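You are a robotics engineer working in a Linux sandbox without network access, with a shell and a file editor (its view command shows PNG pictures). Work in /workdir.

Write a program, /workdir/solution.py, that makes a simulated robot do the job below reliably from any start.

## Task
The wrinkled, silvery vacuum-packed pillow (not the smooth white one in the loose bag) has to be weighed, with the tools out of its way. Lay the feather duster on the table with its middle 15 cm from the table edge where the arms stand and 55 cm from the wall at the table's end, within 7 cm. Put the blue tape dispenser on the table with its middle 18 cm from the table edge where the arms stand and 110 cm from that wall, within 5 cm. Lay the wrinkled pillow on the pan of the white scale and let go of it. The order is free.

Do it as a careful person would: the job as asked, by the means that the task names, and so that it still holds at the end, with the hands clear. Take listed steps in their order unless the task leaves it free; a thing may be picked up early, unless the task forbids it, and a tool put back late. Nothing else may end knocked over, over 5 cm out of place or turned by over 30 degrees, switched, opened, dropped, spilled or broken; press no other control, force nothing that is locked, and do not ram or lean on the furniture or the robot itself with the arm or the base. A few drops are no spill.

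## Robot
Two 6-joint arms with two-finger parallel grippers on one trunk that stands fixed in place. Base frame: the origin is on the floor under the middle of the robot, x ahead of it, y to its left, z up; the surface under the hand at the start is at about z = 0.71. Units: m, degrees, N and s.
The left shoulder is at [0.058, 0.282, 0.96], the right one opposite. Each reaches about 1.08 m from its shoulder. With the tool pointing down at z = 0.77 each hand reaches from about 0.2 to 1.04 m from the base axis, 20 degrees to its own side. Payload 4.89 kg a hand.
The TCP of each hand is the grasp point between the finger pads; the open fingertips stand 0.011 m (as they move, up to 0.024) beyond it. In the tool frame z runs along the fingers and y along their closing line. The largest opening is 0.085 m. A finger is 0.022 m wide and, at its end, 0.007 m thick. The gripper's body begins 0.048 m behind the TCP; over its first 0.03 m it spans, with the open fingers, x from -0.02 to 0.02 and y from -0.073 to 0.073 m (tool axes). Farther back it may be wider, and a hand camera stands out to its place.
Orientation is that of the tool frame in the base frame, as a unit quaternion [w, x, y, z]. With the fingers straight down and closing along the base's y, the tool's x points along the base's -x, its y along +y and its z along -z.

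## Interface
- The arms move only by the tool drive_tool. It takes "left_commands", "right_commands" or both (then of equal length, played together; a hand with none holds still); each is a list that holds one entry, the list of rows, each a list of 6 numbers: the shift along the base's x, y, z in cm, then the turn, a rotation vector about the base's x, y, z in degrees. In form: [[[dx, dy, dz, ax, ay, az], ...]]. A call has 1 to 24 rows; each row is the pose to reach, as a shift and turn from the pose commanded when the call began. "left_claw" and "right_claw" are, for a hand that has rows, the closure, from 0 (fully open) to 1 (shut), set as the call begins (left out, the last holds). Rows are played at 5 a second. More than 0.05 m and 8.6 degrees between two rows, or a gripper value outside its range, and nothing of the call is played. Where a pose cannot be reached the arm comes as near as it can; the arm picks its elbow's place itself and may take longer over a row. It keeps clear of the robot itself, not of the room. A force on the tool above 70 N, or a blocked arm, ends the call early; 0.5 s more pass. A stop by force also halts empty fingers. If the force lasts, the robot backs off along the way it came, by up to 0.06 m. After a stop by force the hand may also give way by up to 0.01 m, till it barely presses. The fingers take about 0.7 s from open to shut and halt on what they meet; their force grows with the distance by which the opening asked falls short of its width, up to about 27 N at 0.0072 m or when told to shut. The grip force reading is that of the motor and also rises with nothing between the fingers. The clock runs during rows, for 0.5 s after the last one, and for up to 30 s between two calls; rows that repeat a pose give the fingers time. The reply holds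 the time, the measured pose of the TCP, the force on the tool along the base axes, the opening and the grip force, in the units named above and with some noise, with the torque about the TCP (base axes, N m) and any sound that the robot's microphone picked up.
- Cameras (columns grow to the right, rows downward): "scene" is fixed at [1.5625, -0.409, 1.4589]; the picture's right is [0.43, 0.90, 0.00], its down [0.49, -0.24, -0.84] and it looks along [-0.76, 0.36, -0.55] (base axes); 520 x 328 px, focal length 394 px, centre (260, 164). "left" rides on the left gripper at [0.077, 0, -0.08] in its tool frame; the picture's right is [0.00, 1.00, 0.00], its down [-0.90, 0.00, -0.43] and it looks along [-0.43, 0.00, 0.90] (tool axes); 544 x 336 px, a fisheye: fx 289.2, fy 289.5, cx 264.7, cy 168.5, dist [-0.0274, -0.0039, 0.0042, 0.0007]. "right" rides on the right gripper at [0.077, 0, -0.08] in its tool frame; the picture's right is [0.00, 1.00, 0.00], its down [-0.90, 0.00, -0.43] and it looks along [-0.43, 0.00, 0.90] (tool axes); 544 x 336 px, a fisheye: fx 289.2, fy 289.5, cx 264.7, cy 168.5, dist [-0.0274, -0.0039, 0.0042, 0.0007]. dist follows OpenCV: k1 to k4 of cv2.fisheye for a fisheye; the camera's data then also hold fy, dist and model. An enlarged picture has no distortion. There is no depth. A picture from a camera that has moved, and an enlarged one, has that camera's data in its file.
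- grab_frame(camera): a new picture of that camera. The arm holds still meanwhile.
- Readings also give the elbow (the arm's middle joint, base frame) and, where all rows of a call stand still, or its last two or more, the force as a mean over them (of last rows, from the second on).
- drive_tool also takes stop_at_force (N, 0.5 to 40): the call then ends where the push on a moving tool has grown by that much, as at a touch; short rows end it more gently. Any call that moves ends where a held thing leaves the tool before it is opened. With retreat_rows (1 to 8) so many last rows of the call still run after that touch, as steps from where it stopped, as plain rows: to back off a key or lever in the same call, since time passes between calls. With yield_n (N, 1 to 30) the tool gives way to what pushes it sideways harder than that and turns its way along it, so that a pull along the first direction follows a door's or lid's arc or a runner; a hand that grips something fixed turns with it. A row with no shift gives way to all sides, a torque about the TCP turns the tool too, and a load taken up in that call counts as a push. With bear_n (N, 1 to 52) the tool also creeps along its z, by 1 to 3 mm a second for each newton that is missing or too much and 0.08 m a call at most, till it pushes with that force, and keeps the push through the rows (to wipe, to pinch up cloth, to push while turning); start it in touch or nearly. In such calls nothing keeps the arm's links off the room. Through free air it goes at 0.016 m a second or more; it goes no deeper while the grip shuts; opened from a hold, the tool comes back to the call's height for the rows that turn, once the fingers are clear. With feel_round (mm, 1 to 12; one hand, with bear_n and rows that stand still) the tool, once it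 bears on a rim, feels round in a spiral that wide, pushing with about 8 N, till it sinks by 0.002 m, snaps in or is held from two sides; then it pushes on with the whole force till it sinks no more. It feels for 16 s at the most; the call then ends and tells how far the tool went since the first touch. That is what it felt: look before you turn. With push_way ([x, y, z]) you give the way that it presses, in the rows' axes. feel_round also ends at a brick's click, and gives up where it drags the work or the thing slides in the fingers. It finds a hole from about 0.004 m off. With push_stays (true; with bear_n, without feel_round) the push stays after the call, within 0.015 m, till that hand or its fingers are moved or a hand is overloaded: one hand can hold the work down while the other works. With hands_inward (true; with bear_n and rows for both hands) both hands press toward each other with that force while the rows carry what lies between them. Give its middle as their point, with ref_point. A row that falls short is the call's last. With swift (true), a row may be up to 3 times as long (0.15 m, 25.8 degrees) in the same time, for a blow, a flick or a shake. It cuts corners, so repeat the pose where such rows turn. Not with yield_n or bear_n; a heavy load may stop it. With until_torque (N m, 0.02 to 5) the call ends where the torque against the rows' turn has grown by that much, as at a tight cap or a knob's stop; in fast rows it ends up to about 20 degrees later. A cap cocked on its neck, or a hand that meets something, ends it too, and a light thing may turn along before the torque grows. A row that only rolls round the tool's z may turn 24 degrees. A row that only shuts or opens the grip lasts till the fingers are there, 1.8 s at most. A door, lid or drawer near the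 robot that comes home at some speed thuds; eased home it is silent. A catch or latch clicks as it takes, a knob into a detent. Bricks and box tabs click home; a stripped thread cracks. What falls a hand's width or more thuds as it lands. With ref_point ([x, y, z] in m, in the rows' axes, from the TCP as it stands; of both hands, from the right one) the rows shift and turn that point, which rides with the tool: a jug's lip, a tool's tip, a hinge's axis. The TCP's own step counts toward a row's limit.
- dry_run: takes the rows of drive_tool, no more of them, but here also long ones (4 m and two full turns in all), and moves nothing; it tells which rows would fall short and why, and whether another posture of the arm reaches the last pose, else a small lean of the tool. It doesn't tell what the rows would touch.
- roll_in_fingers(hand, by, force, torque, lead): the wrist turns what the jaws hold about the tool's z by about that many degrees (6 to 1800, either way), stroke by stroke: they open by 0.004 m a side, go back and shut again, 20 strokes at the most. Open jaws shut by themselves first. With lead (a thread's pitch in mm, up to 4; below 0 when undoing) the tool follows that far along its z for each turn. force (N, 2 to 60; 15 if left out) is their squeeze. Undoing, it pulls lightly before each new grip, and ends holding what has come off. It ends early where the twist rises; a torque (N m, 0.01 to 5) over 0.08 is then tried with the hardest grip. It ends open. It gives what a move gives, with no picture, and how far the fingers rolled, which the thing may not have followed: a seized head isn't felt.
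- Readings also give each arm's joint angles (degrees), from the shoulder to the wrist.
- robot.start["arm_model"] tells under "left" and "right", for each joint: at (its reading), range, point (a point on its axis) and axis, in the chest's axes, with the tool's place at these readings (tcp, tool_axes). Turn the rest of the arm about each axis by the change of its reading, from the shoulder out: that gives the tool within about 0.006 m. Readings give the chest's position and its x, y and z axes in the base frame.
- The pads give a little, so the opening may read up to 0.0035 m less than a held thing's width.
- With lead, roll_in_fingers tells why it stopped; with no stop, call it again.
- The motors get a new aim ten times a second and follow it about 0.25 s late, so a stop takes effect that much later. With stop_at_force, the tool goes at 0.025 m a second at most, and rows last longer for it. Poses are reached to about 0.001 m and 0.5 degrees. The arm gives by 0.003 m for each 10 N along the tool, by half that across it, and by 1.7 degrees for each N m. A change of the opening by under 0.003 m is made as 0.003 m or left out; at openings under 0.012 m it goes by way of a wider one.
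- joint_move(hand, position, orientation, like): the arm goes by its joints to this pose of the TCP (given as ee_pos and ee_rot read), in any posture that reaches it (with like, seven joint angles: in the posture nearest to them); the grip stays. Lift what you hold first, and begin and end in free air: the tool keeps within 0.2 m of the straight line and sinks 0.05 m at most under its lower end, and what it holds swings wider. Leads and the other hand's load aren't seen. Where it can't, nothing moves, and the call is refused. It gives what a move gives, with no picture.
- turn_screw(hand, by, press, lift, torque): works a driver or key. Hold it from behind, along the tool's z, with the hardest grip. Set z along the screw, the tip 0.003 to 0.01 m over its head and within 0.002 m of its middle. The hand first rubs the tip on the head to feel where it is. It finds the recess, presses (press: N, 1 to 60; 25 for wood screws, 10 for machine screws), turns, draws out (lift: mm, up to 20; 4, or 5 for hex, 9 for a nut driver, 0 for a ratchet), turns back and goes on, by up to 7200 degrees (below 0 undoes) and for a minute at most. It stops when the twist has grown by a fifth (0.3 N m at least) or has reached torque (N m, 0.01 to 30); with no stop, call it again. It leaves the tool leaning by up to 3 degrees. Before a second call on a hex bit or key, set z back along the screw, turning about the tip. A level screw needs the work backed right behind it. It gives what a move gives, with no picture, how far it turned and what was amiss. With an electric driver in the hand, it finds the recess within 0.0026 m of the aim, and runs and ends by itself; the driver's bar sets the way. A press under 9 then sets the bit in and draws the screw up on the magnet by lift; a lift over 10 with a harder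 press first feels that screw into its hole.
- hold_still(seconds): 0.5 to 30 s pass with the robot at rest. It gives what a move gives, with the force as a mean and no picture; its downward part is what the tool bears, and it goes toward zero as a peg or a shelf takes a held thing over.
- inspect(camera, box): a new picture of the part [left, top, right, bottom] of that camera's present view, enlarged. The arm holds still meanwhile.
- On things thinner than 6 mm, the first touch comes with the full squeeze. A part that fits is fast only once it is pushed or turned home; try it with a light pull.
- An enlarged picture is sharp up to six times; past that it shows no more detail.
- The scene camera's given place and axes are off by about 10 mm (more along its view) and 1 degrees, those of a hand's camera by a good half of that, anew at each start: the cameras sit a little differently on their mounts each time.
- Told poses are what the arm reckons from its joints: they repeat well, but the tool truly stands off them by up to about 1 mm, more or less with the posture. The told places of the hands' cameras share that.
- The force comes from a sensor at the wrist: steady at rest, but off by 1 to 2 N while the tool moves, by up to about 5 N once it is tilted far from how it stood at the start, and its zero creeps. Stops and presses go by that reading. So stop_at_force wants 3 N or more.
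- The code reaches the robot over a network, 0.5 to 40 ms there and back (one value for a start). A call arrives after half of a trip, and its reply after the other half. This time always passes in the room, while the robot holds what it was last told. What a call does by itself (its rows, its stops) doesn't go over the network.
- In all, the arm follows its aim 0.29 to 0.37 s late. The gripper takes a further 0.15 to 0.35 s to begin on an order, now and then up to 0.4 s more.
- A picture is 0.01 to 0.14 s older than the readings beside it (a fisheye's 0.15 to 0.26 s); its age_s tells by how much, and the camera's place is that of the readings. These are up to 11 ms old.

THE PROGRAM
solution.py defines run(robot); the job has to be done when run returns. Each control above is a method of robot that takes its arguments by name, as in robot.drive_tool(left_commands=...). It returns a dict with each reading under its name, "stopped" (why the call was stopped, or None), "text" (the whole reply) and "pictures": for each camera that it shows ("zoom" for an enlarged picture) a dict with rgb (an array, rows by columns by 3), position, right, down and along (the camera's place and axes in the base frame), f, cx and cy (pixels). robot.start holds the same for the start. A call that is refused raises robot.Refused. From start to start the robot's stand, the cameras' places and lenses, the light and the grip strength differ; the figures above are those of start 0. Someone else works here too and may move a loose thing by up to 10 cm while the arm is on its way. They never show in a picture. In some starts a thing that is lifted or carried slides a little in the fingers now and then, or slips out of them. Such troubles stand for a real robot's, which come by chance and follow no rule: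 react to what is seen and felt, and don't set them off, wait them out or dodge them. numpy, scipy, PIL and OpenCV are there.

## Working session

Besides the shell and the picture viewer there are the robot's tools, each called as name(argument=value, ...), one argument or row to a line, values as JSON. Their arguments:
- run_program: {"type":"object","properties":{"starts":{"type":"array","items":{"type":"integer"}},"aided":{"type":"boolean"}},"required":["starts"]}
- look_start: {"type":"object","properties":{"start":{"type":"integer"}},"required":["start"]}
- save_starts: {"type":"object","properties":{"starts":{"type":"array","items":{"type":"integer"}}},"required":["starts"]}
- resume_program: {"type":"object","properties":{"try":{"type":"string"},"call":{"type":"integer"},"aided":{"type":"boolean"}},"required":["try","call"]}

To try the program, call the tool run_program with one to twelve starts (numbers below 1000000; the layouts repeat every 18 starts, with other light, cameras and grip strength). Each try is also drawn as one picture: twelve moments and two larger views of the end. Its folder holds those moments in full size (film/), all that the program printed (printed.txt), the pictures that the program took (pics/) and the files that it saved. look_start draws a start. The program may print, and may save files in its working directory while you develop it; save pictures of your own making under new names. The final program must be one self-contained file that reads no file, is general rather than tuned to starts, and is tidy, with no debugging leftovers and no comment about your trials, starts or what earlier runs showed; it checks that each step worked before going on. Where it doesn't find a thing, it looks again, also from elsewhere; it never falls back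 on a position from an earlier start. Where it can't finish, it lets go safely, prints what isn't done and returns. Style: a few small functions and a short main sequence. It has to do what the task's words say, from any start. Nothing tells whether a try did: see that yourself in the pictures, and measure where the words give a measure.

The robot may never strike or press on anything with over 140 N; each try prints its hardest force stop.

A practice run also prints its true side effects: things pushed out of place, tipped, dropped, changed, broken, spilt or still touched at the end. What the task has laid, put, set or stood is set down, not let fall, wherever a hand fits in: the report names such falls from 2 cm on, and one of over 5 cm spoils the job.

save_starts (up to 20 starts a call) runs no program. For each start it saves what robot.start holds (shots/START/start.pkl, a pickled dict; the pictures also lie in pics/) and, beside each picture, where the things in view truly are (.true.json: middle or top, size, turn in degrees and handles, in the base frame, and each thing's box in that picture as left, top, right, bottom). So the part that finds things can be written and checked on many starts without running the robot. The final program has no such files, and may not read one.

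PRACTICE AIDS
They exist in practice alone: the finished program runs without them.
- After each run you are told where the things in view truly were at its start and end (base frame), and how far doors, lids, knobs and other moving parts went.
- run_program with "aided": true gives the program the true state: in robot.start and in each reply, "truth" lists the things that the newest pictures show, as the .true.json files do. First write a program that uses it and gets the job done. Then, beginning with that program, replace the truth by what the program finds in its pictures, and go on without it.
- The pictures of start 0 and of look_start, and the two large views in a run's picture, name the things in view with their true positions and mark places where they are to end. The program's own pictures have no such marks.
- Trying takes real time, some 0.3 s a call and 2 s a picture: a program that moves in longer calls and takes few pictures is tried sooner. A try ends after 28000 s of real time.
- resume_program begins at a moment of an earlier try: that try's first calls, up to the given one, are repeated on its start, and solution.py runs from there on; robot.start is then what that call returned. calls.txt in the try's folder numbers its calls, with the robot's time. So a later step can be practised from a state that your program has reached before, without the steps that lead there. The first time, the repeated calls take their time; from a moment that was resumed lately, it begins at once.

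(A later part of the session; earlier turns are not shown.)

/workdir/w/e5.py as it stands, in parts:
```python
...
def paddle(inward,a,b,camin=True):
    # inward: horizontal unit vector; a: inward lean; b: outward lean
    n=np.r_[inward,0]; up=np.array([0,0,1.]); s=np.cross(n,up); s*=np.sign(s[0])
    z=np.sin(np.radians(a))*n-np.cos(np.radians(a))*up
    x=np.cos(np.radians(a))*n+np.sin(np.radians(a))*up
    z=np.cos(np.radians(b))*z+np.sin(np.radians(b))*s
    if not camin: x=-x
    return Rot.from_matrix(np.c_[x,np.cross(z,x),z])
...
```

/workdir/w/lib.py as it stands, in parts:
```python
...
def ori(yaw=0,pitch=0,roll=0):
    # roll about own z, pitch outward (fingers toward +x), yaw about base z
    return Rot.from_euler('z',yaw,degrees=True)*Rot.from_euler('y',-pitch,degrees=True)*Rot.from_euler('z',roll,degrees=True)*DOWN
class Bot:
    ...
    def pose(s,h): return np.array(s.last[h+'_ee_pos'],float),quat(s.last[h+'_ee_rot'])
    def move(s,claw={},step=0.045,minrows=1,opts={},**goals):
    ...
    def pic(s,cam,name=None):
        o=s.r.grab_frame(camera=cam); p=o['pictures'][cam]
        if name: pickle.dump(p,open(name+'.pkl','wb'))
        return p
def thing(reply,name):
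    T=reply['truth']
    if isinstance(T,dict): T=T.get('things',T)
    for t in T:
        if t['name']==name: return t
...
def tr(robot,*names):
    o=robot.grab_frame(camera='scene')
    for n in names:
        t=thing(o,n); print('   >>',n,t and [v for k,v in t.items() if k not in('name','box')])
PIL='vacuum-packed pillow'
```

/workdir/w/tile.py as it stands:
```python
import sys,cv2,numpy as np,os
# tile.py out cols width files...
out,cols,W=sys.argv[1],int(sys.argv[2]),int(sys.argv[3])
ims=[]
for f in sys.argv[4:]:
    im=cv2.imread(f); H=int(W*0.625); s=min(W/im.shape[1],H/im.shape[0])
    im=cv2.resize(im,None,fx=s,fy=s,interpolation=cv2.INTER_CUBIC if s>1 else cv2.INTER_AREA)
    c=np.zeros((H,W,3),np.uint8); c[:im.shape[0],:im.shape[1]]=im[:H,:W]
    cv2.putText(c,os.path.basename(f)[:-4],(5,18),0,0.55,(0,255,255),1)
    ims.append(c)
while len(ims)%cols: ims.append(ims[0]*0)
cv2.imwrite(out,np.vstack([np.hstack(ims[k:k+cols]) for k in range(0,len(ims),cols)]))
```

```bash
cd /workdir; R=$(ls -d runs/* | tail -1); cat $R/log.txt; ls $R/pics | grep png | xargs; python3 w/tile.py w/t.png 3 520 $(ls $R/pics/*png | tail -11) $(ls $R/pics/*right.png | sed -n 2p)
```

```text
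right t 2.1 cmd [ 0.618 -0.117  0.83 ] is [0.6177, -0.1169, 0.8302] rot err 0.3 F [0.4, 0.0, 0.2] T [0.01, 0.05, -0.02] w 0.0396 0.0 
right t 5.0 cmd [ 0.618 -0.117  0.772] is [0.6179, -0.117, 0.7722] rot err 0.5 F [0.3, 0.0, 0.2] T [0.01, 0.03, 0.02] w 0.0396 0.0 
right t 7.1 cmd [ 0.618 -0.117  0.772] is [0.618, -0.1169, 0.7723] rot err 0.1 F [0.3, 0.6, 0.7] T [-0.12, 0.13, -0.01] w 0.0152 26.7 
right t 8.1 cmd [ 0.618 -0.117  0.8  ] is [0.6182, -0.1174, 0.7994] rot err 0.3 F [0.4, -0.1, -2.5] T [0.1, 0.03, -0.02] w 0.0152 26.8 
   >> tape dispenser [[0.586, -0.157, 0.785], [0.078, 0.139, 0.06], 89.0, 0, [0.755, 0.816]]
right t 10.6 cmd [ 0.447 -0.465  0.8  ] is [0.4468, -0.4655, 0.8] rot err 0.4 F [0.2, 0.0, -1.6] T [0.07, 0.03, -0.01] w 0.0152 26.7 
right t 13.4 cmd [ 0.447 -0.465  0.754] is [0.447, -0.4647, 0.7544] rot err 0.0 F [0.2, -0.1, -1.6] T [0.1, 0.01, 0.0] w 0.0152 26.9 stopped in row 6 (right hand): the force on the tool changed
right t 15.4 cmd [ 0.447 -0.465  0.754] is [0.4471, -0.4645, 0.7542] rot err 0.1 F [0.3, -0.1, 0.1] T [0.01, 0.04, 0.0] w 0.0396 0.1 
right t 16.7 cmd [ 0.447 -0.465  0.85 ] is [0.4471, -0.4645, 0.8493] rot err 0.4 F [0.5, -0.3, -0.1] T [0.03, 0.07, -0.02] w 0.0396 0.0 
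   >> tape dispenser [[0.415, -0.504, 0.74], [0.078, 0.139, 0.06], 89.0, 0, [0.71, 0.77]]
left t 20.8 cmd [0.892 0.215 0.847] is [0.8919, 0.2148, 0.8471] rot err 0.1 F [1.5, 1.3, 0.0] T [-0.14, 0.2, -0.11] w 0.0852 0.0 
right t 20.8 cmd [ 0.955 -0.33   0.847] is [0.9551, -0.3312, 0.8478] rot err 0.1 F [0.4, -0.7, 0.4] T [0.1, 0.06, 0.01] w 0.0848 0.0 
left t 26.5 cmd [0.892 0.215 0.731] is [0.8921, 0.215, 0.7311] rot err 0.0 F [1.8, 1.2, 0.1] T [-0.09, 0.19, -0.14] w 0.0852 0.1 stopped in row 7 (right hand): the force on the tool changed
right t 26.5 cmd [ 0.955 -0.33   0.732] is [0.9548, -0.3305, 0.7321] rot err 0.0 F [0.2, -1.0, 1.7] T [0.11, 0.09, 0.02] w 0.0852 0.1 stopped in row 7 (right hand): the force on the tool changed
   >> vacuum-packed pillow [[0.92, -0.059, 0.74], [[0.784, 0.144, 0.743], [0.856, -0.303, 0.743], [1.049, -0.288, 0.735], [0.917, 0.282, 0.71]], 0.775]
left t 28.5 cmd [0.895 0.193 0.729] is [0.8953, 0.1931, 0.7286] rot err 0.0 F [0.6, 3.4, -0.5] T [-0.07, 0.14, -0.19] w 0.0852 0.2 stopped in row 4 (right hand): the force on the tool changed
right t 28.5 cmd [ 0.952 -0.31   0.732] is [0.952, -0.3097, 0.7317] rot err 0.0 F [1.3, -2.7, 2.3] T [0.04, 0.1, -0.02] w 0.0852 0.7 stopped in row 4 (right hand): the force on the tool changed
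   >> vacuum-packed pillow [[0.919, -0.053, 0.74], [[0.784, 0.149, 0.742], [0.855, -0.296, 0.744], [1.048, -0.281, 0.735], [0.917, 0.286, 0.71]], 0.775]
left t 30.4 cmd [0.895 0.193 0.779] is [0.8957, 0.1927, 0.7792] rot err 0.2 F [1.3, 3.6, -0.3] T [-0.07, 0.19, -0.22] w 0.0852 0.1 
right t 30.4 cmd [ 0.952 -0.31   0.782] is [0.952, -0.3092, 0.7799] rot err 0.4 F [0.3, -2.8, -0.4] T [0.08, -0.02, 0.06] w 0.0848 0.3 
left t 31.7 cmd [0.896 0.193 0.779] is [0.8957, 0.1928, 0.7791] rot err 0.0 F [1.4, 3.1, -0.9] T [-0.04, 0.18, -0.23] w 0.0852 0.3 
right t 31.7 cmd [ 0.952 -0.309  0.78 ] is [0.952, -0.3092, 0.7797] rot err 0.1 F [0.1, -2.9, -0.5] T [0.1, -0.04, 0.06] w 0.0848 0.3 
   >> vacuum-packed pillow [[0.92, -0.056, 0.759], [[0.882, 0.283, 0.743], [0.842, -0.286, 0.781], [1.048, -0.284, 0.751], [0.904, 0.282, 0.74]], 0.813]
000_left.png 000_right.png 000_scene.png 005_right.png 007_scene.png 013_scene.png 015_left.png 016_right.png 019_left.png 020_right.png 021_scene.png 023_left.png 024_right.png 025_scene.png 028_left.png 029_right.png 030_scene.png
```

View /workdir/w/t.png

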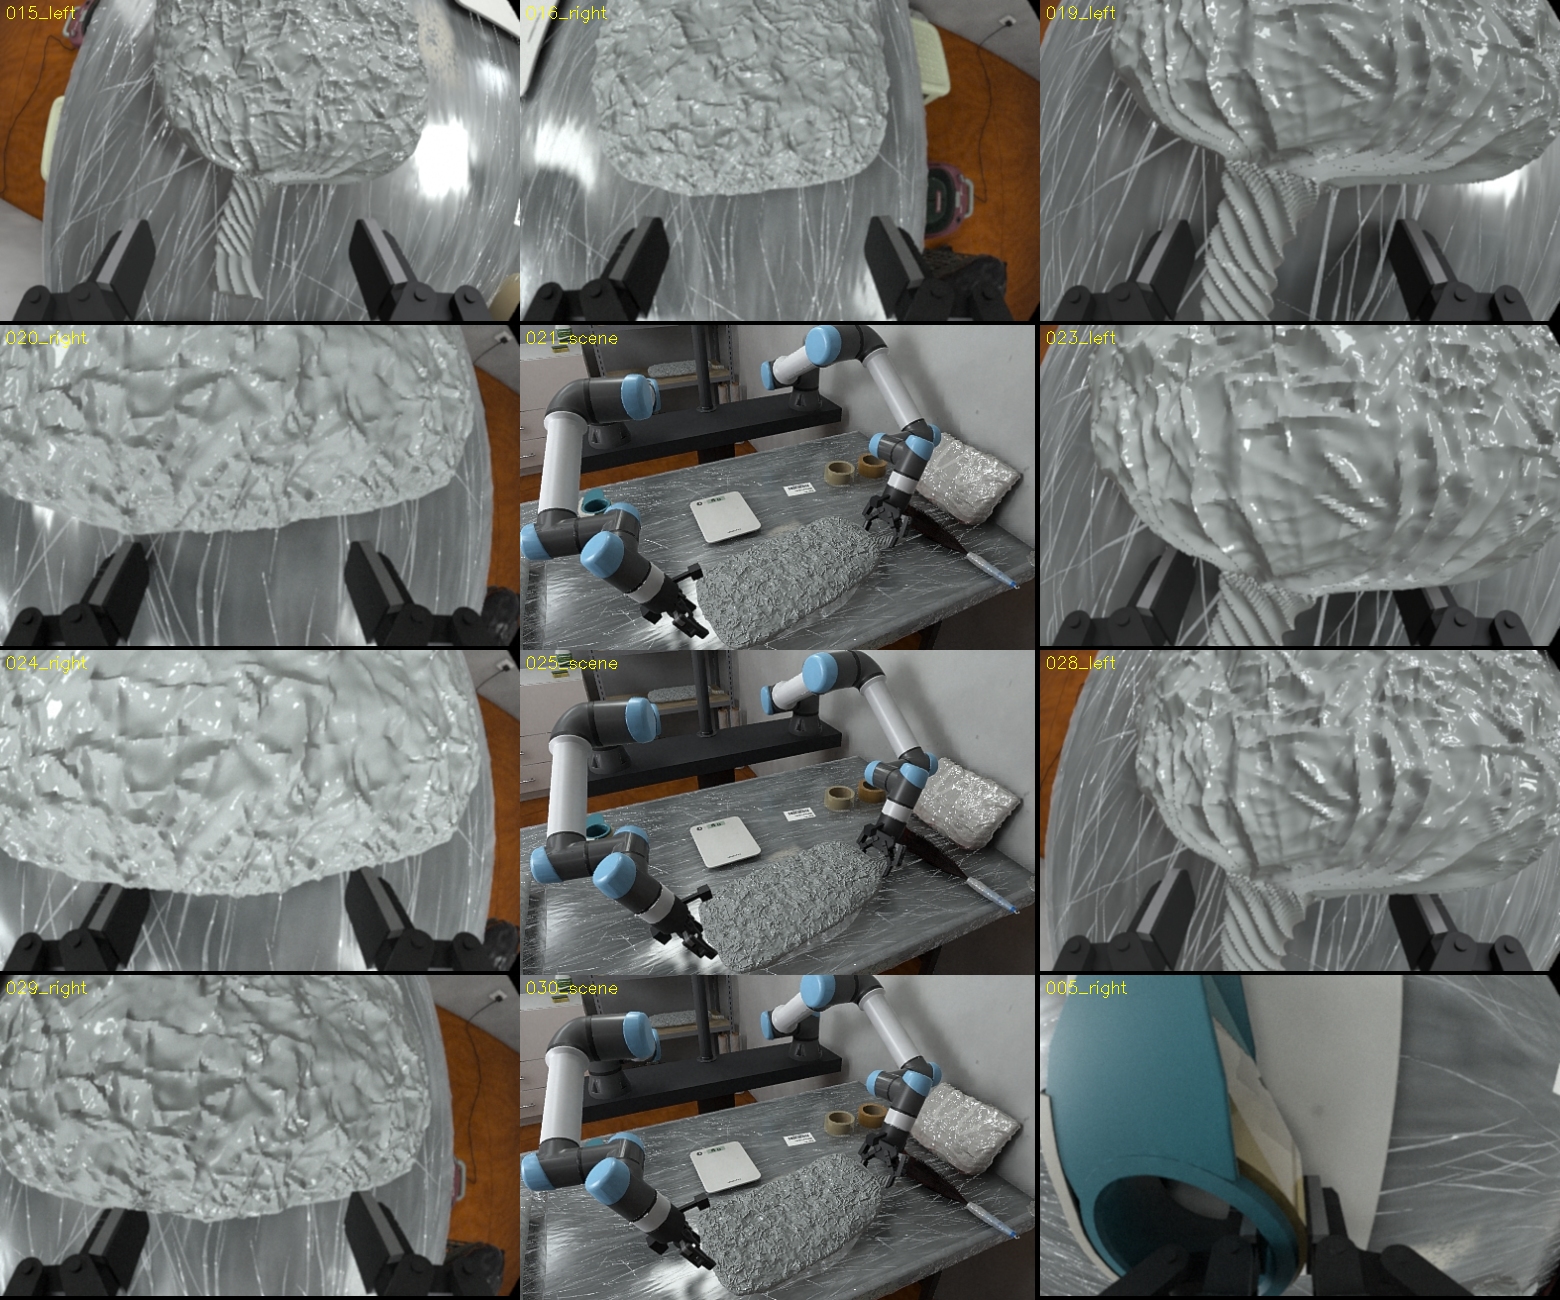

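```bash
cd /workdir; sed -n 14,22p runs/006_start0/calls.txt; sed -n '1,/^def run/p' w/e5.py | head -n -1 >> w/lib.py; cat > w/e6.py <<'E'
def run(robot):
    b=Bot(robot)
    u=np.array([-0.15,1]);u/=np.linalg.norm(u)
    RL=paddle(-u,30,5); RR=paddle(u,30,10)
    U=np.r_[u,0]
    l,r=b.pose('left')[0],b.pose('right')[0]
    l[2]=0.727; r[2]=0.735
    for d in (0.005,0.010,0.015):
        b.move(left=(l-U*d,RL),right=(r+U*d,RR),step=0.005)
    tr(robot,PIL)
    for z in (0.02,0.05,0.08):
        b.move(left=(l-U*d+[0,0,z],RL),right=(r+U*d+[0,0,z],RR),step=0.01)
        b.move(left=(None,None),right=(None,None),minrows=3)
        tr(robot,PIL)
    b.pic('left');b.pic('right')
    sh=np.array([0.625-0.92,-0.15+0.055,0.08])
    b.move(left=(l-U*d+sh,RL),right=(r+U*d+sh,RR),step=0.025)
    tr(robot,PIL)
    sh[2]=0.02
    b.move(left=(l-U*d+sh,RL),right=(r+U*d+sh,RR),step=0.01)
    tr(robot,PIL)
    b.move(left=(l+U*0.03+sh,RL),right=(r-U*0.03+sh,RR),step=0.005)
    tr(robot,PIL)
    sh[2]=0.15
    b.move(left=(l+U*0.06+sh,RL),right=(r-U*0.06+sh,RR))
    robot.hold_still(seconds=2)
    tr(robot,PIL)
    b.pic('left');b.pic('right')
E
cat w/lib.py w/e6.py > solution.py
```

```text
14 20.8 s grab_frame
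15 26.5 s drive_tool
16 26.5 s grab_frame
17 26.5 s grab_frame
18 26.6 s grab_frame
19 28.5 s drive_tool
20 28.5 s grab_frame
21 28.6 s grab_frame
22 28.6 s grab_frame
```

resume_program(
  try="006_start0",
  call=19,
  aided=true,
)

```text
start 0: the program ran to its end; ended at 52 s after 26 calls; force stops 0; side effects: none; picture: runs/007_start0/film.png
truly, at the start (base frame, m): feather duster middle [0.98, 0.386, 0.727], turned -170.0 degrees; packing table back strip top [0.365, -0.25, 0.71], turned 90.0 degrees; tape dispenser middle [0.586, -0.152, 0.758], turned 90.0 degrees; vacuum-packed pillow middle [0.92, -0.059, 0.74]; parcel scale pan top [0.618, -0.15, 0.728], turned -90.0 degrees; packing tape roll middle [0.55, 0.3, 0.734], turned 90.0 degrees; packing tape roll middle [0.555, 0.44, 0.734], turned 90.0 degrees; tape brake middle [0.622, -0.189, 0.758], turned to -0.0 degrees (shut 0.0, open 2.0); shipping label middle [0.55, 0.14, 0.71], turned -98.0 degrees; packing tape roll middle [0.618, -0.15, 0.758], turned to 0.0 degrees (shut 0.0, open 360.0); parcel scale middle [0.6, -0.15, 0.719], turned -90.0 degrees; parcel scale tare button middle [0.514, -0.205, 0.729], slid to -0.0 (shut 0.0, open 0.002); bag bundle middle [0.819, 0.548, 0.78]
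truly, at the end (base frame, m): feather duster middle [0.98, 0.386, 0.727], turned -170.0 degrees; packing table back strip top [0.365, -0.25, 0.71], turned 90.0 degrees; tape dispenser middle [0.415, -0.504, 0.74], turned 89.0 degrees; vacuum-packed pillow middle [0.625, -0.15, 0.756]; parcel scale pan top [0.618, -0.15, 0.728], turned -90.0 degrees; shipping label middle [0.55, 0.14, 0.71], turned -98.0 degrees; packing tape roll middle [0.55, 0.3, 0.734], turned 90.0 degrees; packing tape roll middle [0.447, -0.503, 0.74], turned to 0.1 degrees (shut 0.0, open 360.0); tape brake middle [0.451, -0.542, 0.74], turned to -0.0 degrees (shut 0.0, open 2.0); packing tape roll middle [0.555, 0.44, 0.734], turned 90.0 degrees; parcel scale tare button middle [0.514, -0.205, 0.729], slid to -0.0 (shut 0.0, open 0.002); parcel scale middle [0.6, -0.15, 0.719], turned -90.0 degrees; pillow middle [0.754, -0.796, 0.752]; clear packing bag middle [0.821, -0.8, 0.738]
truly, parts that move: tape brake turns from 0 (shut) to 2 (open) degrees: -0 at the start, -0 to -0 on the way, -0 at the end; packing tape roll turns from 0 (shut) to 360 (open) degrees: 0 at the start, 0 to 0 on the way, 0 at the end; parcel scale tare button slides from 0 (shut) to 2 (open) mm: -0 at the start, -0 to -0 on the way, -0 at the end; packing tape roll turns from 0 (shut) to 360 (open) degrees: 0.5 at the start, 0.5 to 0.5 on the way, 0.5 at the end; packing tape roll turns from 0 (shut) to 360 (open) degrees: 0.5 at the start, 0.5 to 0.5 on the way, 0.5 at the end; packing tape roll turns from 0 (shut) to 360 (open) degrees: 0.1 at the start, 0.1 to 0.1 on the way, 0.1 at the end; packing tape roll turns from 0 (shut) to 360 (open) degrees: 0.1 at the start, 0.1 to 0.1 on the way, 0.1 at the end
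```

```bash
cd /workdir; R=$(ls -d runs/* | tail -1); cat $R/log.txt; ls $R/pics | grep png | xargs; python3 w/tile.py w/t.png 3 520 $(ls $R/pics/*png | tail -9)
```

```text
left t 29.5 cmd [0.896 0.188 0.727] is [0.896, 0.1889, 0.7282] rot err 0.2 F [0.7, 6.9, 2.0] T [-0.09, 0.26, -0.36] w 0.0852 0.7 
right t 29.5 cmd [ 0.951 -0.305  0.735] is [0.951, -0.3065, 0.7329] rot err 0.3 F [1.4, -4.9, 0.5] T [0.08, 0.08, -0.03] w 0.0852 0.5 
left t 30.6 cmd [0.897 0.183 0.727] is [0.8959, 0.1845, 0.7278] rot err 0.4 F [-1.9, 9.9, 2.9] T [-0.14, 0.26, -0.44] w 0.0856 0.6 
right t 30.6 cmd [ 0.95  -0.3    0.735] is [0.9506, -0.3007, 0.7343] rot err 0.3 F [1.6, -7.9, 0.1] T [0.14, 0.04, -0.02] w 0.0852 0.9 
left t 31.6 cmd [0.897 0.178 0.727] is [0.8984, 0.1797, 0.7274] rot err 0.1 F [-1.7, 12.2, 2.9] T [-0.11, 0.28, -0.54] w 0.086 1.1 
right t 31.6 cmd [ 0.95  -0.295  0.735] is [0.9495, -0.2958, 0.7355] rot err 0.4 F [2.0, -10.4, 0.2] T [0.1, 0.03, -0.04] w 0.0852 1.0 
   >> vacuum-packed pillow [[0.921, -0.052, 0.74], [[0.888, 0.288, 0.726], [0.84, -0.281, 0.736], [1.046, -0.278, 0.738], [0.917, 0.284, 0.711]], 0.775]
left t 32.7 cmd [0.897 0.178 0.747] is [0.8973, 0.1781, 0.7453] rot err 0.3 F [-0.7, 10.9, -0.5] T [-0.06, 0.19, -0.49] w 0.0856 0.7 
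right t 32.7 cmd [ 0.95  -0.295  0.755] is [0.9497, -0.2952, 0.7548] rot err 0.3 F [2.0, -10.5, 0.0] T [0.14, 0.01, -0.01] w 0.0852 0.6 
left t 33.9 cmd [0.897 0.178 0.745] is [0.8973, 0.1781, 0.7454] rot err 0.0 F [-0.7, 10.8, -0.2] T [-0.06, 0.19, -0.49] w 0.0856 0.7 
right t 33.9 cmd [ 0.95  -0.295  0.755] is [0.9499, -0.2952, 0.7555] rot err 0.0 F [2.0, -10.0, 0.3] T [0.1, 0.01, -0.04] w 0.0852 1.4 
   >> vacuum-packed pillow [[0.92, -0.053, 0.746], [[0.883, 0.283, 0.723], [0.841, -0.281, 0.754], [1.046, -0.278, 0.756], [0.905, 0.282, 0.724]], 0.786]
left t 35.4 cmd [0.897 0.178 0.777] is [0.8968, 0.1772, 0.7769] rot err 0.3 F [-0.3, 9.3, -0.5] T [-0.11, 0.19, -0.44] w 0.0852 0.1 
right t 35.4 cmd [ 0.95  -0.295  0.785] is [0.9498, -0.2937, 0.7843] rot err 0.2 F [1.9, -7.7, 0.2] T [0.05, 0.03, 0.01] w 0.0852 1.4 
left t 36.6 cmd [0.897 0.177 0.777] is [0.8968, 0.1772, 0.777] rot err 0.0 F [-0.1, 9.4, -0.5] T [-0.13, 0.22, -0.46] w 0.0852 0.1 
right t 36.6 cmd [ 0.95  -0.294  0.784] is [0.9496, -0.2943, 0.7849] rot err 0.0 F [1.9, -7.5, 0.6] T [0.01, 0.02, -0.01] w 0.0852 0.9 
   >> vacuum-packed pillow [[0.92, -0.053, 0.756], [[0.878, 0.28, 0.764], [0.841, -0.279, 0.777], [1.047, -0.274, 0.783], [0.9, 0.281, 0.764]], 0.81]
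left t 38.1 cmd [0.897 0.178 0.807] is [0.8976, 0.1772, 0.8069] rot err 0.2 F [1.0, 5.7, -1.1] T [-0.06, 0.16, -0.36] w 0.0852 0.0 
right t 38.1 cmd [ 0.95  -0.295  0.815] is [0.9489, -0.2934, 0.8136] rot err 0.1 F [1.3, -5.3, -0.1] T [0.1, 0.05, 0.03] w 0.0852 0.8 
left t 39.3 cmd [0.898 0.177 0.807] is [0.8976, 0.1773, 0.807] rot err 0.0 F [0.8, 5.6, -1.3] T [-0.07, 0.16, -0.36] w 0.0852 0.0 
right t 39.3 cmd [ 0.949 -0.293  0.814] is [0.9489, -0.2934, 0.8137] rot err 0.1 F [1.3, -5.3, -0.3] T [0.11, 0.04, 0.02] w 0.0852 0.7 
   >> vacuum-packed pillow [[0.919, -0.055, 0.766], [[0.881, 0.276, 0.804], [0.839, -0.276, 0.803], [1.045, -0.27, 0.809], [0.903, 0.277, 0.8]], 0.832]
left t 42.6 cmd [0.602 0.083 0.807] is [0.6025, 0.0833, 0.8074] rot err 0.1 F [1.6, 6.7, 0.0] T [0.04, 0.28, -0.4] w 0.0852 0.0 
right t 42.6 cmd [ 0.655 -0.39   0.815] is [0.6552, -0.3899, 0.8165] rot err 0.3 F [2.0, -6.3, 0.6] T [0.04, 0.0, 0.0] w 0.0852 1.4 
   >> vacuum-packed pillow [[0.627, -0.15, 0.777], [[0.583, 0.184, 0.793], [0.546, -0.372, 0.807], [0.752, -0.369, 0.814], [0.605, 0.185, 0.79]], 0.835]
left t 44.8 cmd [0.602 0.083 0.747] is [0.6021, 0.0843, 0.7463] rot err 0.1 F [-0.1, 11.4, 0.3] T [-0.05, 0.09, -0.33] w 0.0852 0.0 
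right t 44.8 cmd [ 0.655 -0.39   0.755] is [0.6547, -0.3918, 0.7553] rot err 0.2 F [2.6, -10.4, 0.7] T [0.1, 0.08, -0.06] w 0.0852 1.6 
   >> vacuum-packed pillow [[0.627, -0.15, 0.759], [[0.589, 0.185, 0.726], [0.547, -0.379, 0.762], [0.752, -0.376, 0.754], [0.617, 0.182, 0.71]], 0.797]
left t 48.1 cmd [0.596 0.128 0.747] is [0.596, 0.1246, 0.7471] rot err 0.3 F [2.3, 0.5, 0.7] T [0.02, 0.28, -0.13] w 0.0852 0.1 
right t 48.1 cmd [ 0.661 -0.435  0.755] is [0.6612, -0.4312, 0.7537] rot err 0.3 F [0.1, -0.2, 1.0] T [0.0, 0.03, -0.03] w 0.0848 0.0 
   >> vacuum-packed pillow [[0.625, -0.15, 0.756], [[0.589, 0.19, 0.725], [0.561, -0.394, 0.754], [0.754, -0.379, 0.748], [0.618, 0.186, 0.71]], 0.793]
left t 49.5 cmd [0.591 0.157 0.877] is [0.5906, 0.1576, 0.8773] rot err 0.5 F [1.5, 0.9, -0.2] T [-0.08, 0.17, -0.12] w 0.0852 0.0 
right t 49.5 cmd [ 0.666 -0.464  0.885] is [0.6653, -0.4645, 0.8849] rot err 0.3 F [-0.1, -0.5, 0.4] T [0.06, 0.02, -0.05] w 0.0848 0.1 
   >> vacuum-packed pillow [[0.625, -0.15, 0.756], [[0.589, 0.19, 0.725], [0.561, -0.394, 0.754], [0.754, -0.379, 0.748], [0.618, 0.186, 0.71]], 0.793]
029_scene.png 032_scene.png 035_scene.png 038_scene.png 039_left.png 040_right.png 042_scene.png 044_scene.png 046_scene.png 049_scene.png 050_left.png 051_right.png
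```

View /workdir/w/t.png

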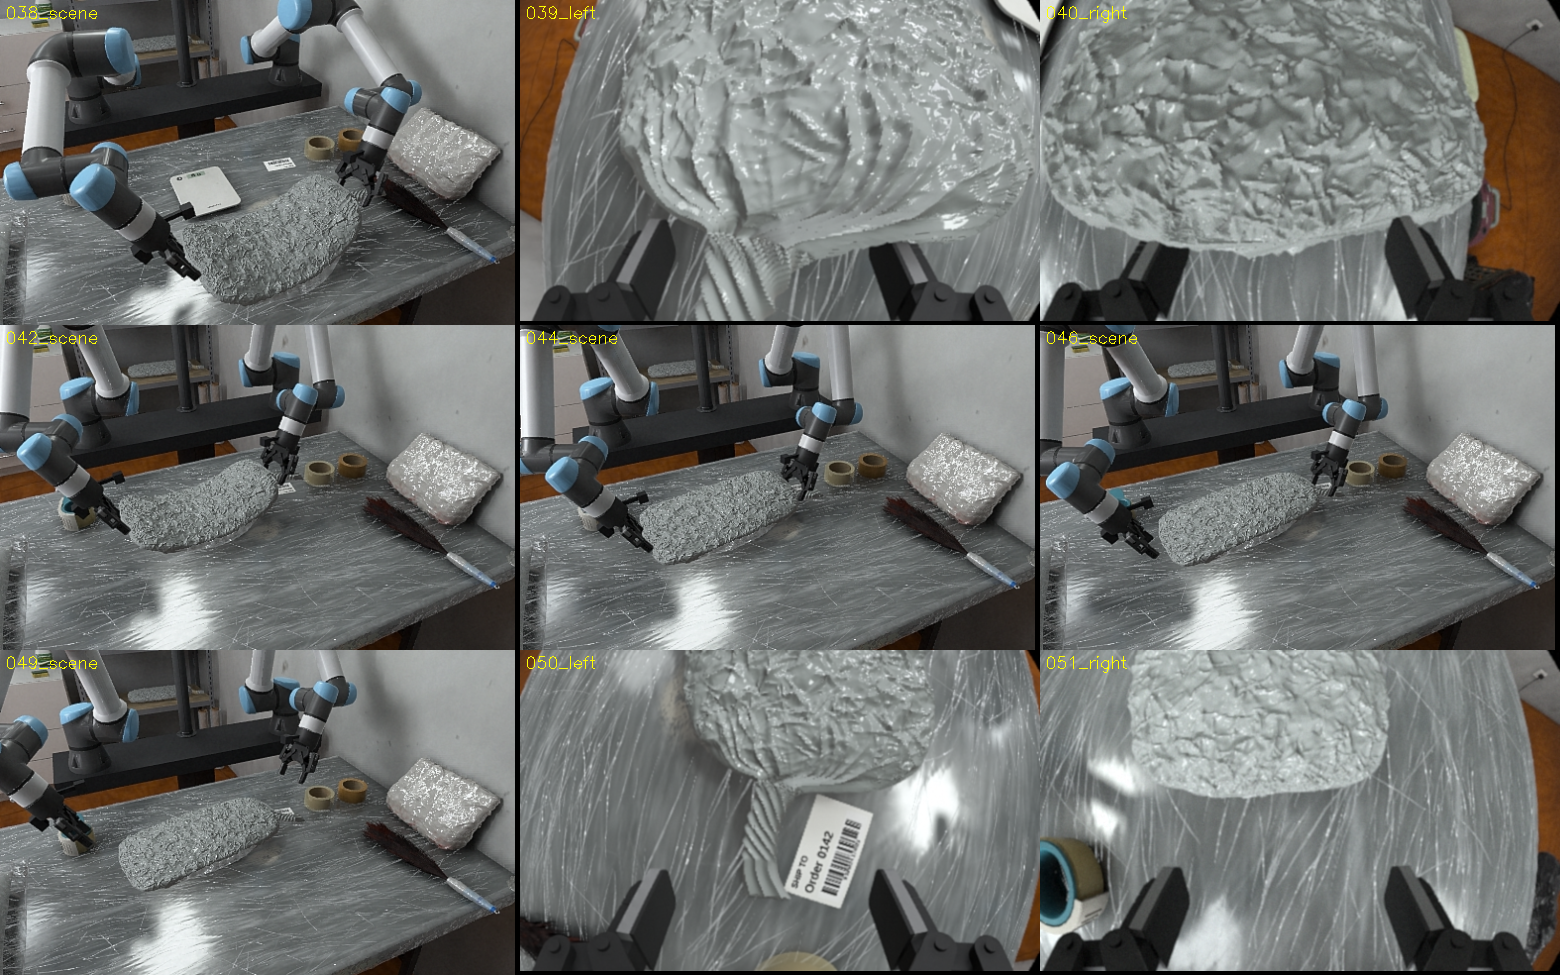

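```bash
cd /workdir; cat > w/e7.py <<'E'
def low(R):
    return min(R.apply([sx*0.011,sy*0.0495,0.011])[2] for sx in(-1,1) for sy in(-1,1))
def run(robot):
    b=Bot(robot)
    u=np.array([-0.15,1]);u/=np.linalg.norm(u); U=np.r_[u,0]
    RL=paddle(-u,40,0); RR=paddle(u,40,8)
    L=np.array([0.892,0.215,0.714-low(RL)]); R=np.array([0.955,-0.33,0.714-low(RR)])
    b.move(left=(L+[0,0,0.05],RL),right=(R+[0,0,0.05],RR))
    b.move(left=(L,RL),right=(R,RR),opts={'stop_at_force':5},step=0.02)
    b.move(left=(L-0.06*U,RL),right=(R+0.06*U,RR),opts={'stop_at_force':12},step=0.01)
    l,r=b.pose('left')[0],b.pose('right')[0]
    for z,d in ((0,0.008),(0.04,0.012),(0.07,0.02),(0.10,0.03),(0.12,0.036),(0.14,0.04),(0.16,0.04),(0.18,0.04)):
        b.move(left=(l-U*d+[0,0,z],RL),right=(r+U*d+[0,0,z],RR),step=0.01)
        tr(robot,PIL)
        if z in(0.1,0.14): b.pic('left');b.pic('right')
    for z,d in ((0.18,0.035),(0.18,0.03),(0.18,0.025),(0.18,0.02),(0.18,0.015),(0.18,0.01)):
        b.move(left=(l-U*d+[0,0,z],RL),right=(r+U*d+[0,0,z],RR),step=0.01)
        tr(robot,PIL)
E
cat w/lib.py w/e7.py > solution.py
```

```text
(no output)
```

resume_program(
  try="006_start0",
  call=14,
  aided=true,
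)

```text
start 0: the program ran to its end; ended at 44 s after 35 calls; force stops 0; side effects: packed pillow is still touched; picture: runs/008_start0/film.png
truly, at the start (base frame, m): feather duster middle [0.98, 0.386, 0.727], turned -170.0 degrees; packing table back strip top [0.365, -0.25, 0.71], turned 90.0 degrees; tape dispenser middle [0.586, -0.152, 0.758], turned 90.0 degrees; vacuum-packed pillow middle [0.92, -0.059, 0.74]; parcel scale pan top [0.618, -0.15, 0.728], turned -90.0 degrees; packing tape roll middle [0.55, 0.3, 0.734], turned 90.0 degrees; packing tape roll middle [0.555, 0.44, 0.734], turned 90.0 degrees; tape brake middle [0.622, -0.189, 0.758], turned to -0.0 degrees (shut 0.0, open 2.0); shipping label middle [0.55, 0.14, 0.71], turned -98.0 degrees; packing tape roll middle [0.618, -0.15, 0.758], turned to 0.0 degrees (shut 0.0, open 360.0); parcel scale middle [0.6, -0.15, 0.719], turned -90.0 degrees; parcel scale tare button middle [0.514, -0.205, 0.729], slid to -0.0 (shut 0.0, open 0.002); bag bundle middle [0.819, 0.548, 0.78]
truly, at the end (base frame, m): feather duster middle [0.98, 0.386, 0.727], turned -170.0 degrees; packing table back strip top [0.365, -0.25, 0.71], turned 90.0 degrees; tape dispenser middle [0.415, -0.504, 0.74], turned 89.0 degrees; vacuum-packed pillow middle [0.922, -0.05, 0.956]; parcel scale pan top [0.618, -0.15, 0.728], turned -90.0 degrees; shipping label middle [0.55, 0.14, 0.71], turned -98.0 degrees; bag bundle middle [0.819, 0.548, 0.78]; packing tape roll middle [0.55, 0.3, 0.734], turned 90.0 degrees; parcel scale middle [0.6, -0.15, 0.719], turned -90.0 degrees
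truly, parts that move: tape brake turns from 0 (shut) to 2 (open) degrees: -0 at the start, -0 to -0 on the way, -0 at the end; packing tape roll turns from 0 (shut) to 360 (open) degrees: 0 at the start, 0 to 0 on the way, 0 at the end; parcel scale tare button slides from 0 (shut) to 2 (open) mm: -0 at the start, -0 to -0 on the way, -0 at the end; packing tape roll turns from 0 (shut) to 360 (open) degrees: 0.5 at the start, 0.5 to 0.5 on the way, 0.5 at the end; packing tape roll turns from 0 (shut) to 360 (open) degrees: 0.5 at the start, 0.5 to 0.5 on the way, 0.5 at the end; packing tape roll turns from 0 (shut) to 360 (open) degrees: 0.1 at the start, 0.1 to 0.1 on the way, 0.1 at the end; packing tape roll turns from 0 (shut) to 360 (open) degrees: 0.1 at the start, 0.1 to 0.1 on the way, 0.1 at the end
```

```bash
cd /workdir; R=$(ls -d runs/* | tail -1); sed 's/rot err [0-9.]* //; s/cmd \[[^]]*\] //; s/ w .*//; s/vacuum-packed pillow//' $R/log.txt; ls $R/pics | grep png | xargs; python3 w/tile.py w/t.png 4 420 $(ls $R/pics/*png | tail -16)
```

```text
left t 22.0 is [0.8917, 0.2155, 0.7789] F [1.6, 1.9, -0.4] T [-0.21, 0.18, -0.14]
right t 22.0 is [0.9547, -0.3299, 0.7845] F [-0.1, -1.2, 1.0] T [0.11, 0.03, -0.04]
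left t 25.5 is [0.8921, 0.2146, 0.7298] F [2.4, 2.4, 0.2] T [-0.2, 0.25, -0.19]
right t 25.5 is [0.9549, -0.3289, 0.7342] F [0.2, -0.9, 1.6] T [0.01, 0.04, 0.01]
left t 28.0 is [0.8972, 0.1833, 0.7296] F [0.6, 8.7, -1.0] T [-0.13, 0.21, -0.46]
right t 28.0 is [0.9509, -0.2995, 0.7346] F [1.4, -8.2, 0.7] T [0.07, 0.02, 0.02]
left t 28.9 is [0.8982, 0.177, 0.7296] F [-0.4, 13.3, -1.3] T [-0.22, 0.17, -0.46]
right t 28.9 is [0.9499, -0.2933, 0.7344] F [2.1, -12.7, -0.6] T [0.18, -0.01, -0.02]
   >>  [[0.922, -0.051, 0.746], [[0.787, 0.147, 0.749], [0.841, -0.279, 0.741], [1.046, -0.277, 0.731], [0.917, 0.282, 0.712]], 0.786]
left t 30.5 is [0.8992, 0.1696, 0.7697] F [0.7, 8.3, -1.2] T [-0.16, 0.19, -0.43]
right t 30.5 is [0.9482, -0.2849, 0.7743] F [1.6, -8.0, -0.2] T [0.1, 0.07, -0.14]
   >>  [[0.922, -0.051, 0.822], [[0.787, 0.139, 0.793], [0.855, -0.284, 0.796], [1.064, -0.241, 0.792], [0.912, 0.262, 0.724]], 0.878]
left t 32.0 is [0.9003, 0.1635, 0.7992] F [0.6, 7.8, -1.7] T [-0.25, 0.16, -0.43]
right t 32.0 is [0.9485, -0.28, 0.8048] F [1.6, -7.2, -0.6] T [0.12, 0.08, -0.15]
   >>  [[0.924, -0.052, 0.862], [[0.788, 0.133, 0.824], [0.856, -0.28, 0.828], [1.065, -0.239, 0.827], [0.925, 0.222, 0.733]], 0.923]
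left t 33.5 is [0.902, 0.153, 0.8293] F [0.2, 7.6, -1.5] T [-0.22, 0.14, -0.44]
right t 33.5 is [0.9463, -0.27, 0.8344] F [1.6, -7.0, -1.0] T [0.16, 0.08, -0.13]
   >>  [[0.922, -0.052, 0.904], [[0.789, 0.125, 0.853], [0.854, -0.273, 0.859], [1.063, -0.232, 0.861], [0.929, 0.207, 0.762]], 0.97]
left t 34.8 is [0.9021, 0.1473, 0.8495] F [0.6, 7.4, -1.7] T [-0.24, 0.17, -0.46]
right t 34.8 is [0.9453, -0.2629, 0.8543] F [1.6, -6.8, -0.4] T [0.11, 0.08, -0.13]
   >>  [[0.92, -0.053, 0.93], [[0.788, 0.119, 0.87], [0.853, -0.269, 0.877], [1.062, -0.226, 0.885], [0.932, 0.199, 0.784]], 0.999]
left t 36.1 is [0.9028, 0.1442, 0.8696] F [0.4, 7.6, -1.3] T [-0.23, 0.12, -0.47]
right t 36.1 is [0.945, -0.26, 0.8748] F [1.7, -6.5, -0.1] T [0.04, 0.09, -0.11]
   >>  [[0.919, -0.053, 0.953], [[0.789, 0.116, 0.89], [0.83, -0.25, 0.92], [1.061, -0.224, 0.908], [0.934, 0.195, 0.804]], 1.025]
left t 37.4 is [0.9038, 0.1437, 0.8899] F [0.1, 7.6, -1.2] T [-0.25, 0.1, -0.43]
right t 37.4 is [0.9455, -0.2597, 0.8939] F [1.5, -6.5, -0.7] T [0.11, 0.08, -0.13]
   >>  [[0.92, -0.054, 0.973], [[0.789, 0.116, 0.91], [0.83, -0.25, 0.939], [1.062, -0.224, 0.927], [0.935, 0.194, 0.824]], 1.045]
left t 38.7 is [0.9029, 0.1438, 0.9098] F [0.9, 7.3, -1.6] T [-0.26, 0.19, -0.5]
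right t 38.7 is [0.9449, -0.2603, 0.9151] F [1.8, -6.4, -0.5] T [0.08, 0.11, -0.11]
   >>  [[0.92, -0.053, 0.993], [[0.789, 0.116, 0.93], [0.852, -0.267, 0.939], [1.061, -0.224, 0.947], [0.934, 0.194, 0.843]], 1.065]
left t 39.5 is [0.9028, 0.1479, 0.9094] F [1.1, 7.1, -0.7] T [-0.14, 0.21, -0.49]
right t 39.5 is [0.9455, -0.2645, 0.915] F [1.3, -6.0, -0.1] T [0.0, 0.07, -0.13]
   >>  [[0.92, -0.053, 0.99], [[0.789, 0.12, 0.93], [0.853, -0.27, 0.939], [1.062, -0.228, 0.946], [0.933, 0.2, 0.844]], 1.059]
left t 40.4 is [0.9012, 0.1538, 0.9098] F [1.0, 7.3, -1.0] T [-0.17, 0.16, -0.5]
right t 40.4 is [0.9462, -0.2705, 0.9146] F [1.7, -6.8, -0.2] T [0.07, 0.1, -0.1]
   >>  [[0.92, -0.052, 0.984], [[0.787, 0.125, 0.931], [0.853, -0.274, 0.938], [1.062, -0.231, 0.945], [0.93, 0.21, 0.847]], 1.05]
left t 41.3 is [0.9011, 0.1587, 0.9095] F [1.0, 6.5, -1.2] T [-0.07, 0.18, -0.48]
right t 41.3 is [0.9472, -0.2749, 0.914] F [1.4, -6.4, 0.0] T [0.0, 0.07, -0.15]
   >>  [[0.922, -0.052, 0.978], [[0.788, 0.129, 0.931], [0.854, -0.277, 0.938], [1.064, -0.234, 0.94], [0.927, 0.217, 0.846]], 1.041]
left t 42.1 is [0.8997, 0.1637, 0.9101] F [1.4, 7.5, -1.5] T [-0.2, 0.24, -0.53]
right t 42.1 is [0.9482, -0.2797, 0.9142] F [1.4, -6.6, 0.0] T [0.01, 0.07, -0.15]
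   >>  [[0.922, -0.051, 0.973], [[0.787, 0.133, 0.932], [0.855, -0.28, 0.938], [1.065, -0.237, 0.937], [0.924, 0.226, 0.849]], 1.032]
left t 43.0 is [0.8996, 0.1685, 0.9088] F [0.4, 7.0, -1.0] T [-0.07, 0.15, -0.46]
right t 43.0 is [0.9486, -0.2847, 0.9148] F [1.8, -6.9, 0.1] T [0.04, 0.1, -0.11]
   >>  [[0.923, -0.05, 0.965], [[0.787, 0.138, 0.932], [0.856, -0.283, 0.938], [1.065, -0.24, 0.934], [0.922, 0.235, 0.849]], 1.021]
left t 43.9 is [0.8986, 0.1736, 0.9099] F [0.5, 7.5, -1.3] T [-0.09, 0.16, -0.49]
right t 43.9 is [0.9497, -0.2894, 0.9157] F [1.6, -7.2, -0.4] T [0.07, 0.06, -0.12]
   >>  [[0.922, -0.05, 0.956], [[0.786, 0.143, 0.932], [0.856, -0.286, 0.936], [1.066, -0.243, 0.931], [0.919, 0.246, 0.856]], 1.008]
018_right.png 025_scene.png 027_scene.png 029_scene.png 031_scene.png 032_left.png 033_right.png 035_scene.png 037_scene.png 038_left.png 039_right.png 041_scene.png 043_scene.png 045_scene.png 047_scene.png 049_scene.png 051_scene.png 053_scene.png 055_scene.png
```

View /workdir/w/t.png

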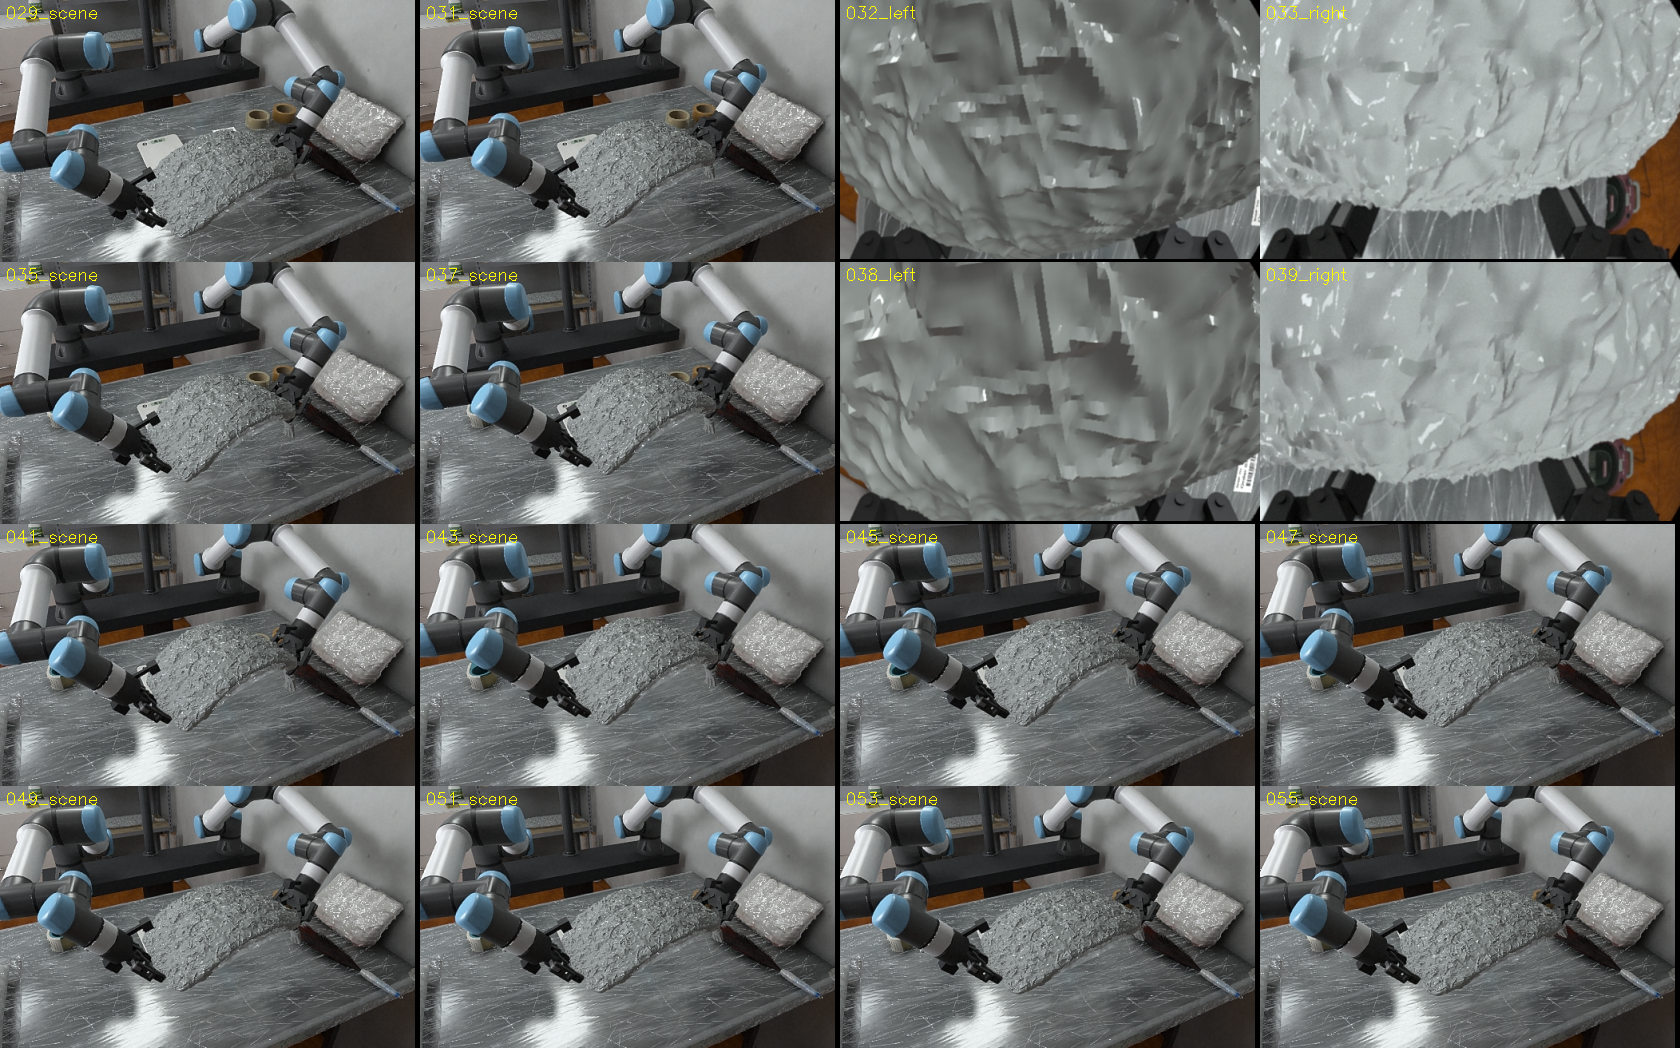

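```bash
cd /workdir; cat > w/e8.py <<'E'
import json
def run(robot):
    b=Bot(robot)
    json.dump(robot.start['truth'],open('truth.json','w'))
    b.move(left=([0.45,0.28,1.10],ori()),right=([0.45,-0.3,1.10],ori()))
    b.move(left=([0.45,0.28,1.10],ori(0,-15)),right=([0.45,-0.3,1.10],ori(0,-15)))
    b.pic('left');b.pic('right')
    d=thing(robot.start,'tape dispenser')['centre']; u=thing(robot.start,'feather duster')['centre']
    b.move(left=([0.78,0.28,1.08],ori(0,10)),right=([d[0]-0.02,d[1],0.92],ori(0,-10)))
    b.pic('left');b.pic('right')
    b.move(left=([u[0]-0.06,u[1]-0.01,0.90],ori(10,12)),right=([0.5,-0.4,1.05],ori(0,0)))
    b.pic('left')
    b.move(left=([0.78,0.05,1.05],ori(0,10)))
    b.pic('left')
    b.move(left=([0.83,0.05,1.05],ori(0,10)))
    b.pic('left')
    b.move(left=([0.88,0.05,1.05],ori(0,10)))
    b.pic('left')
E
cat w/lib.py w/e8.py > solution.py
```

```text
(no output)
```

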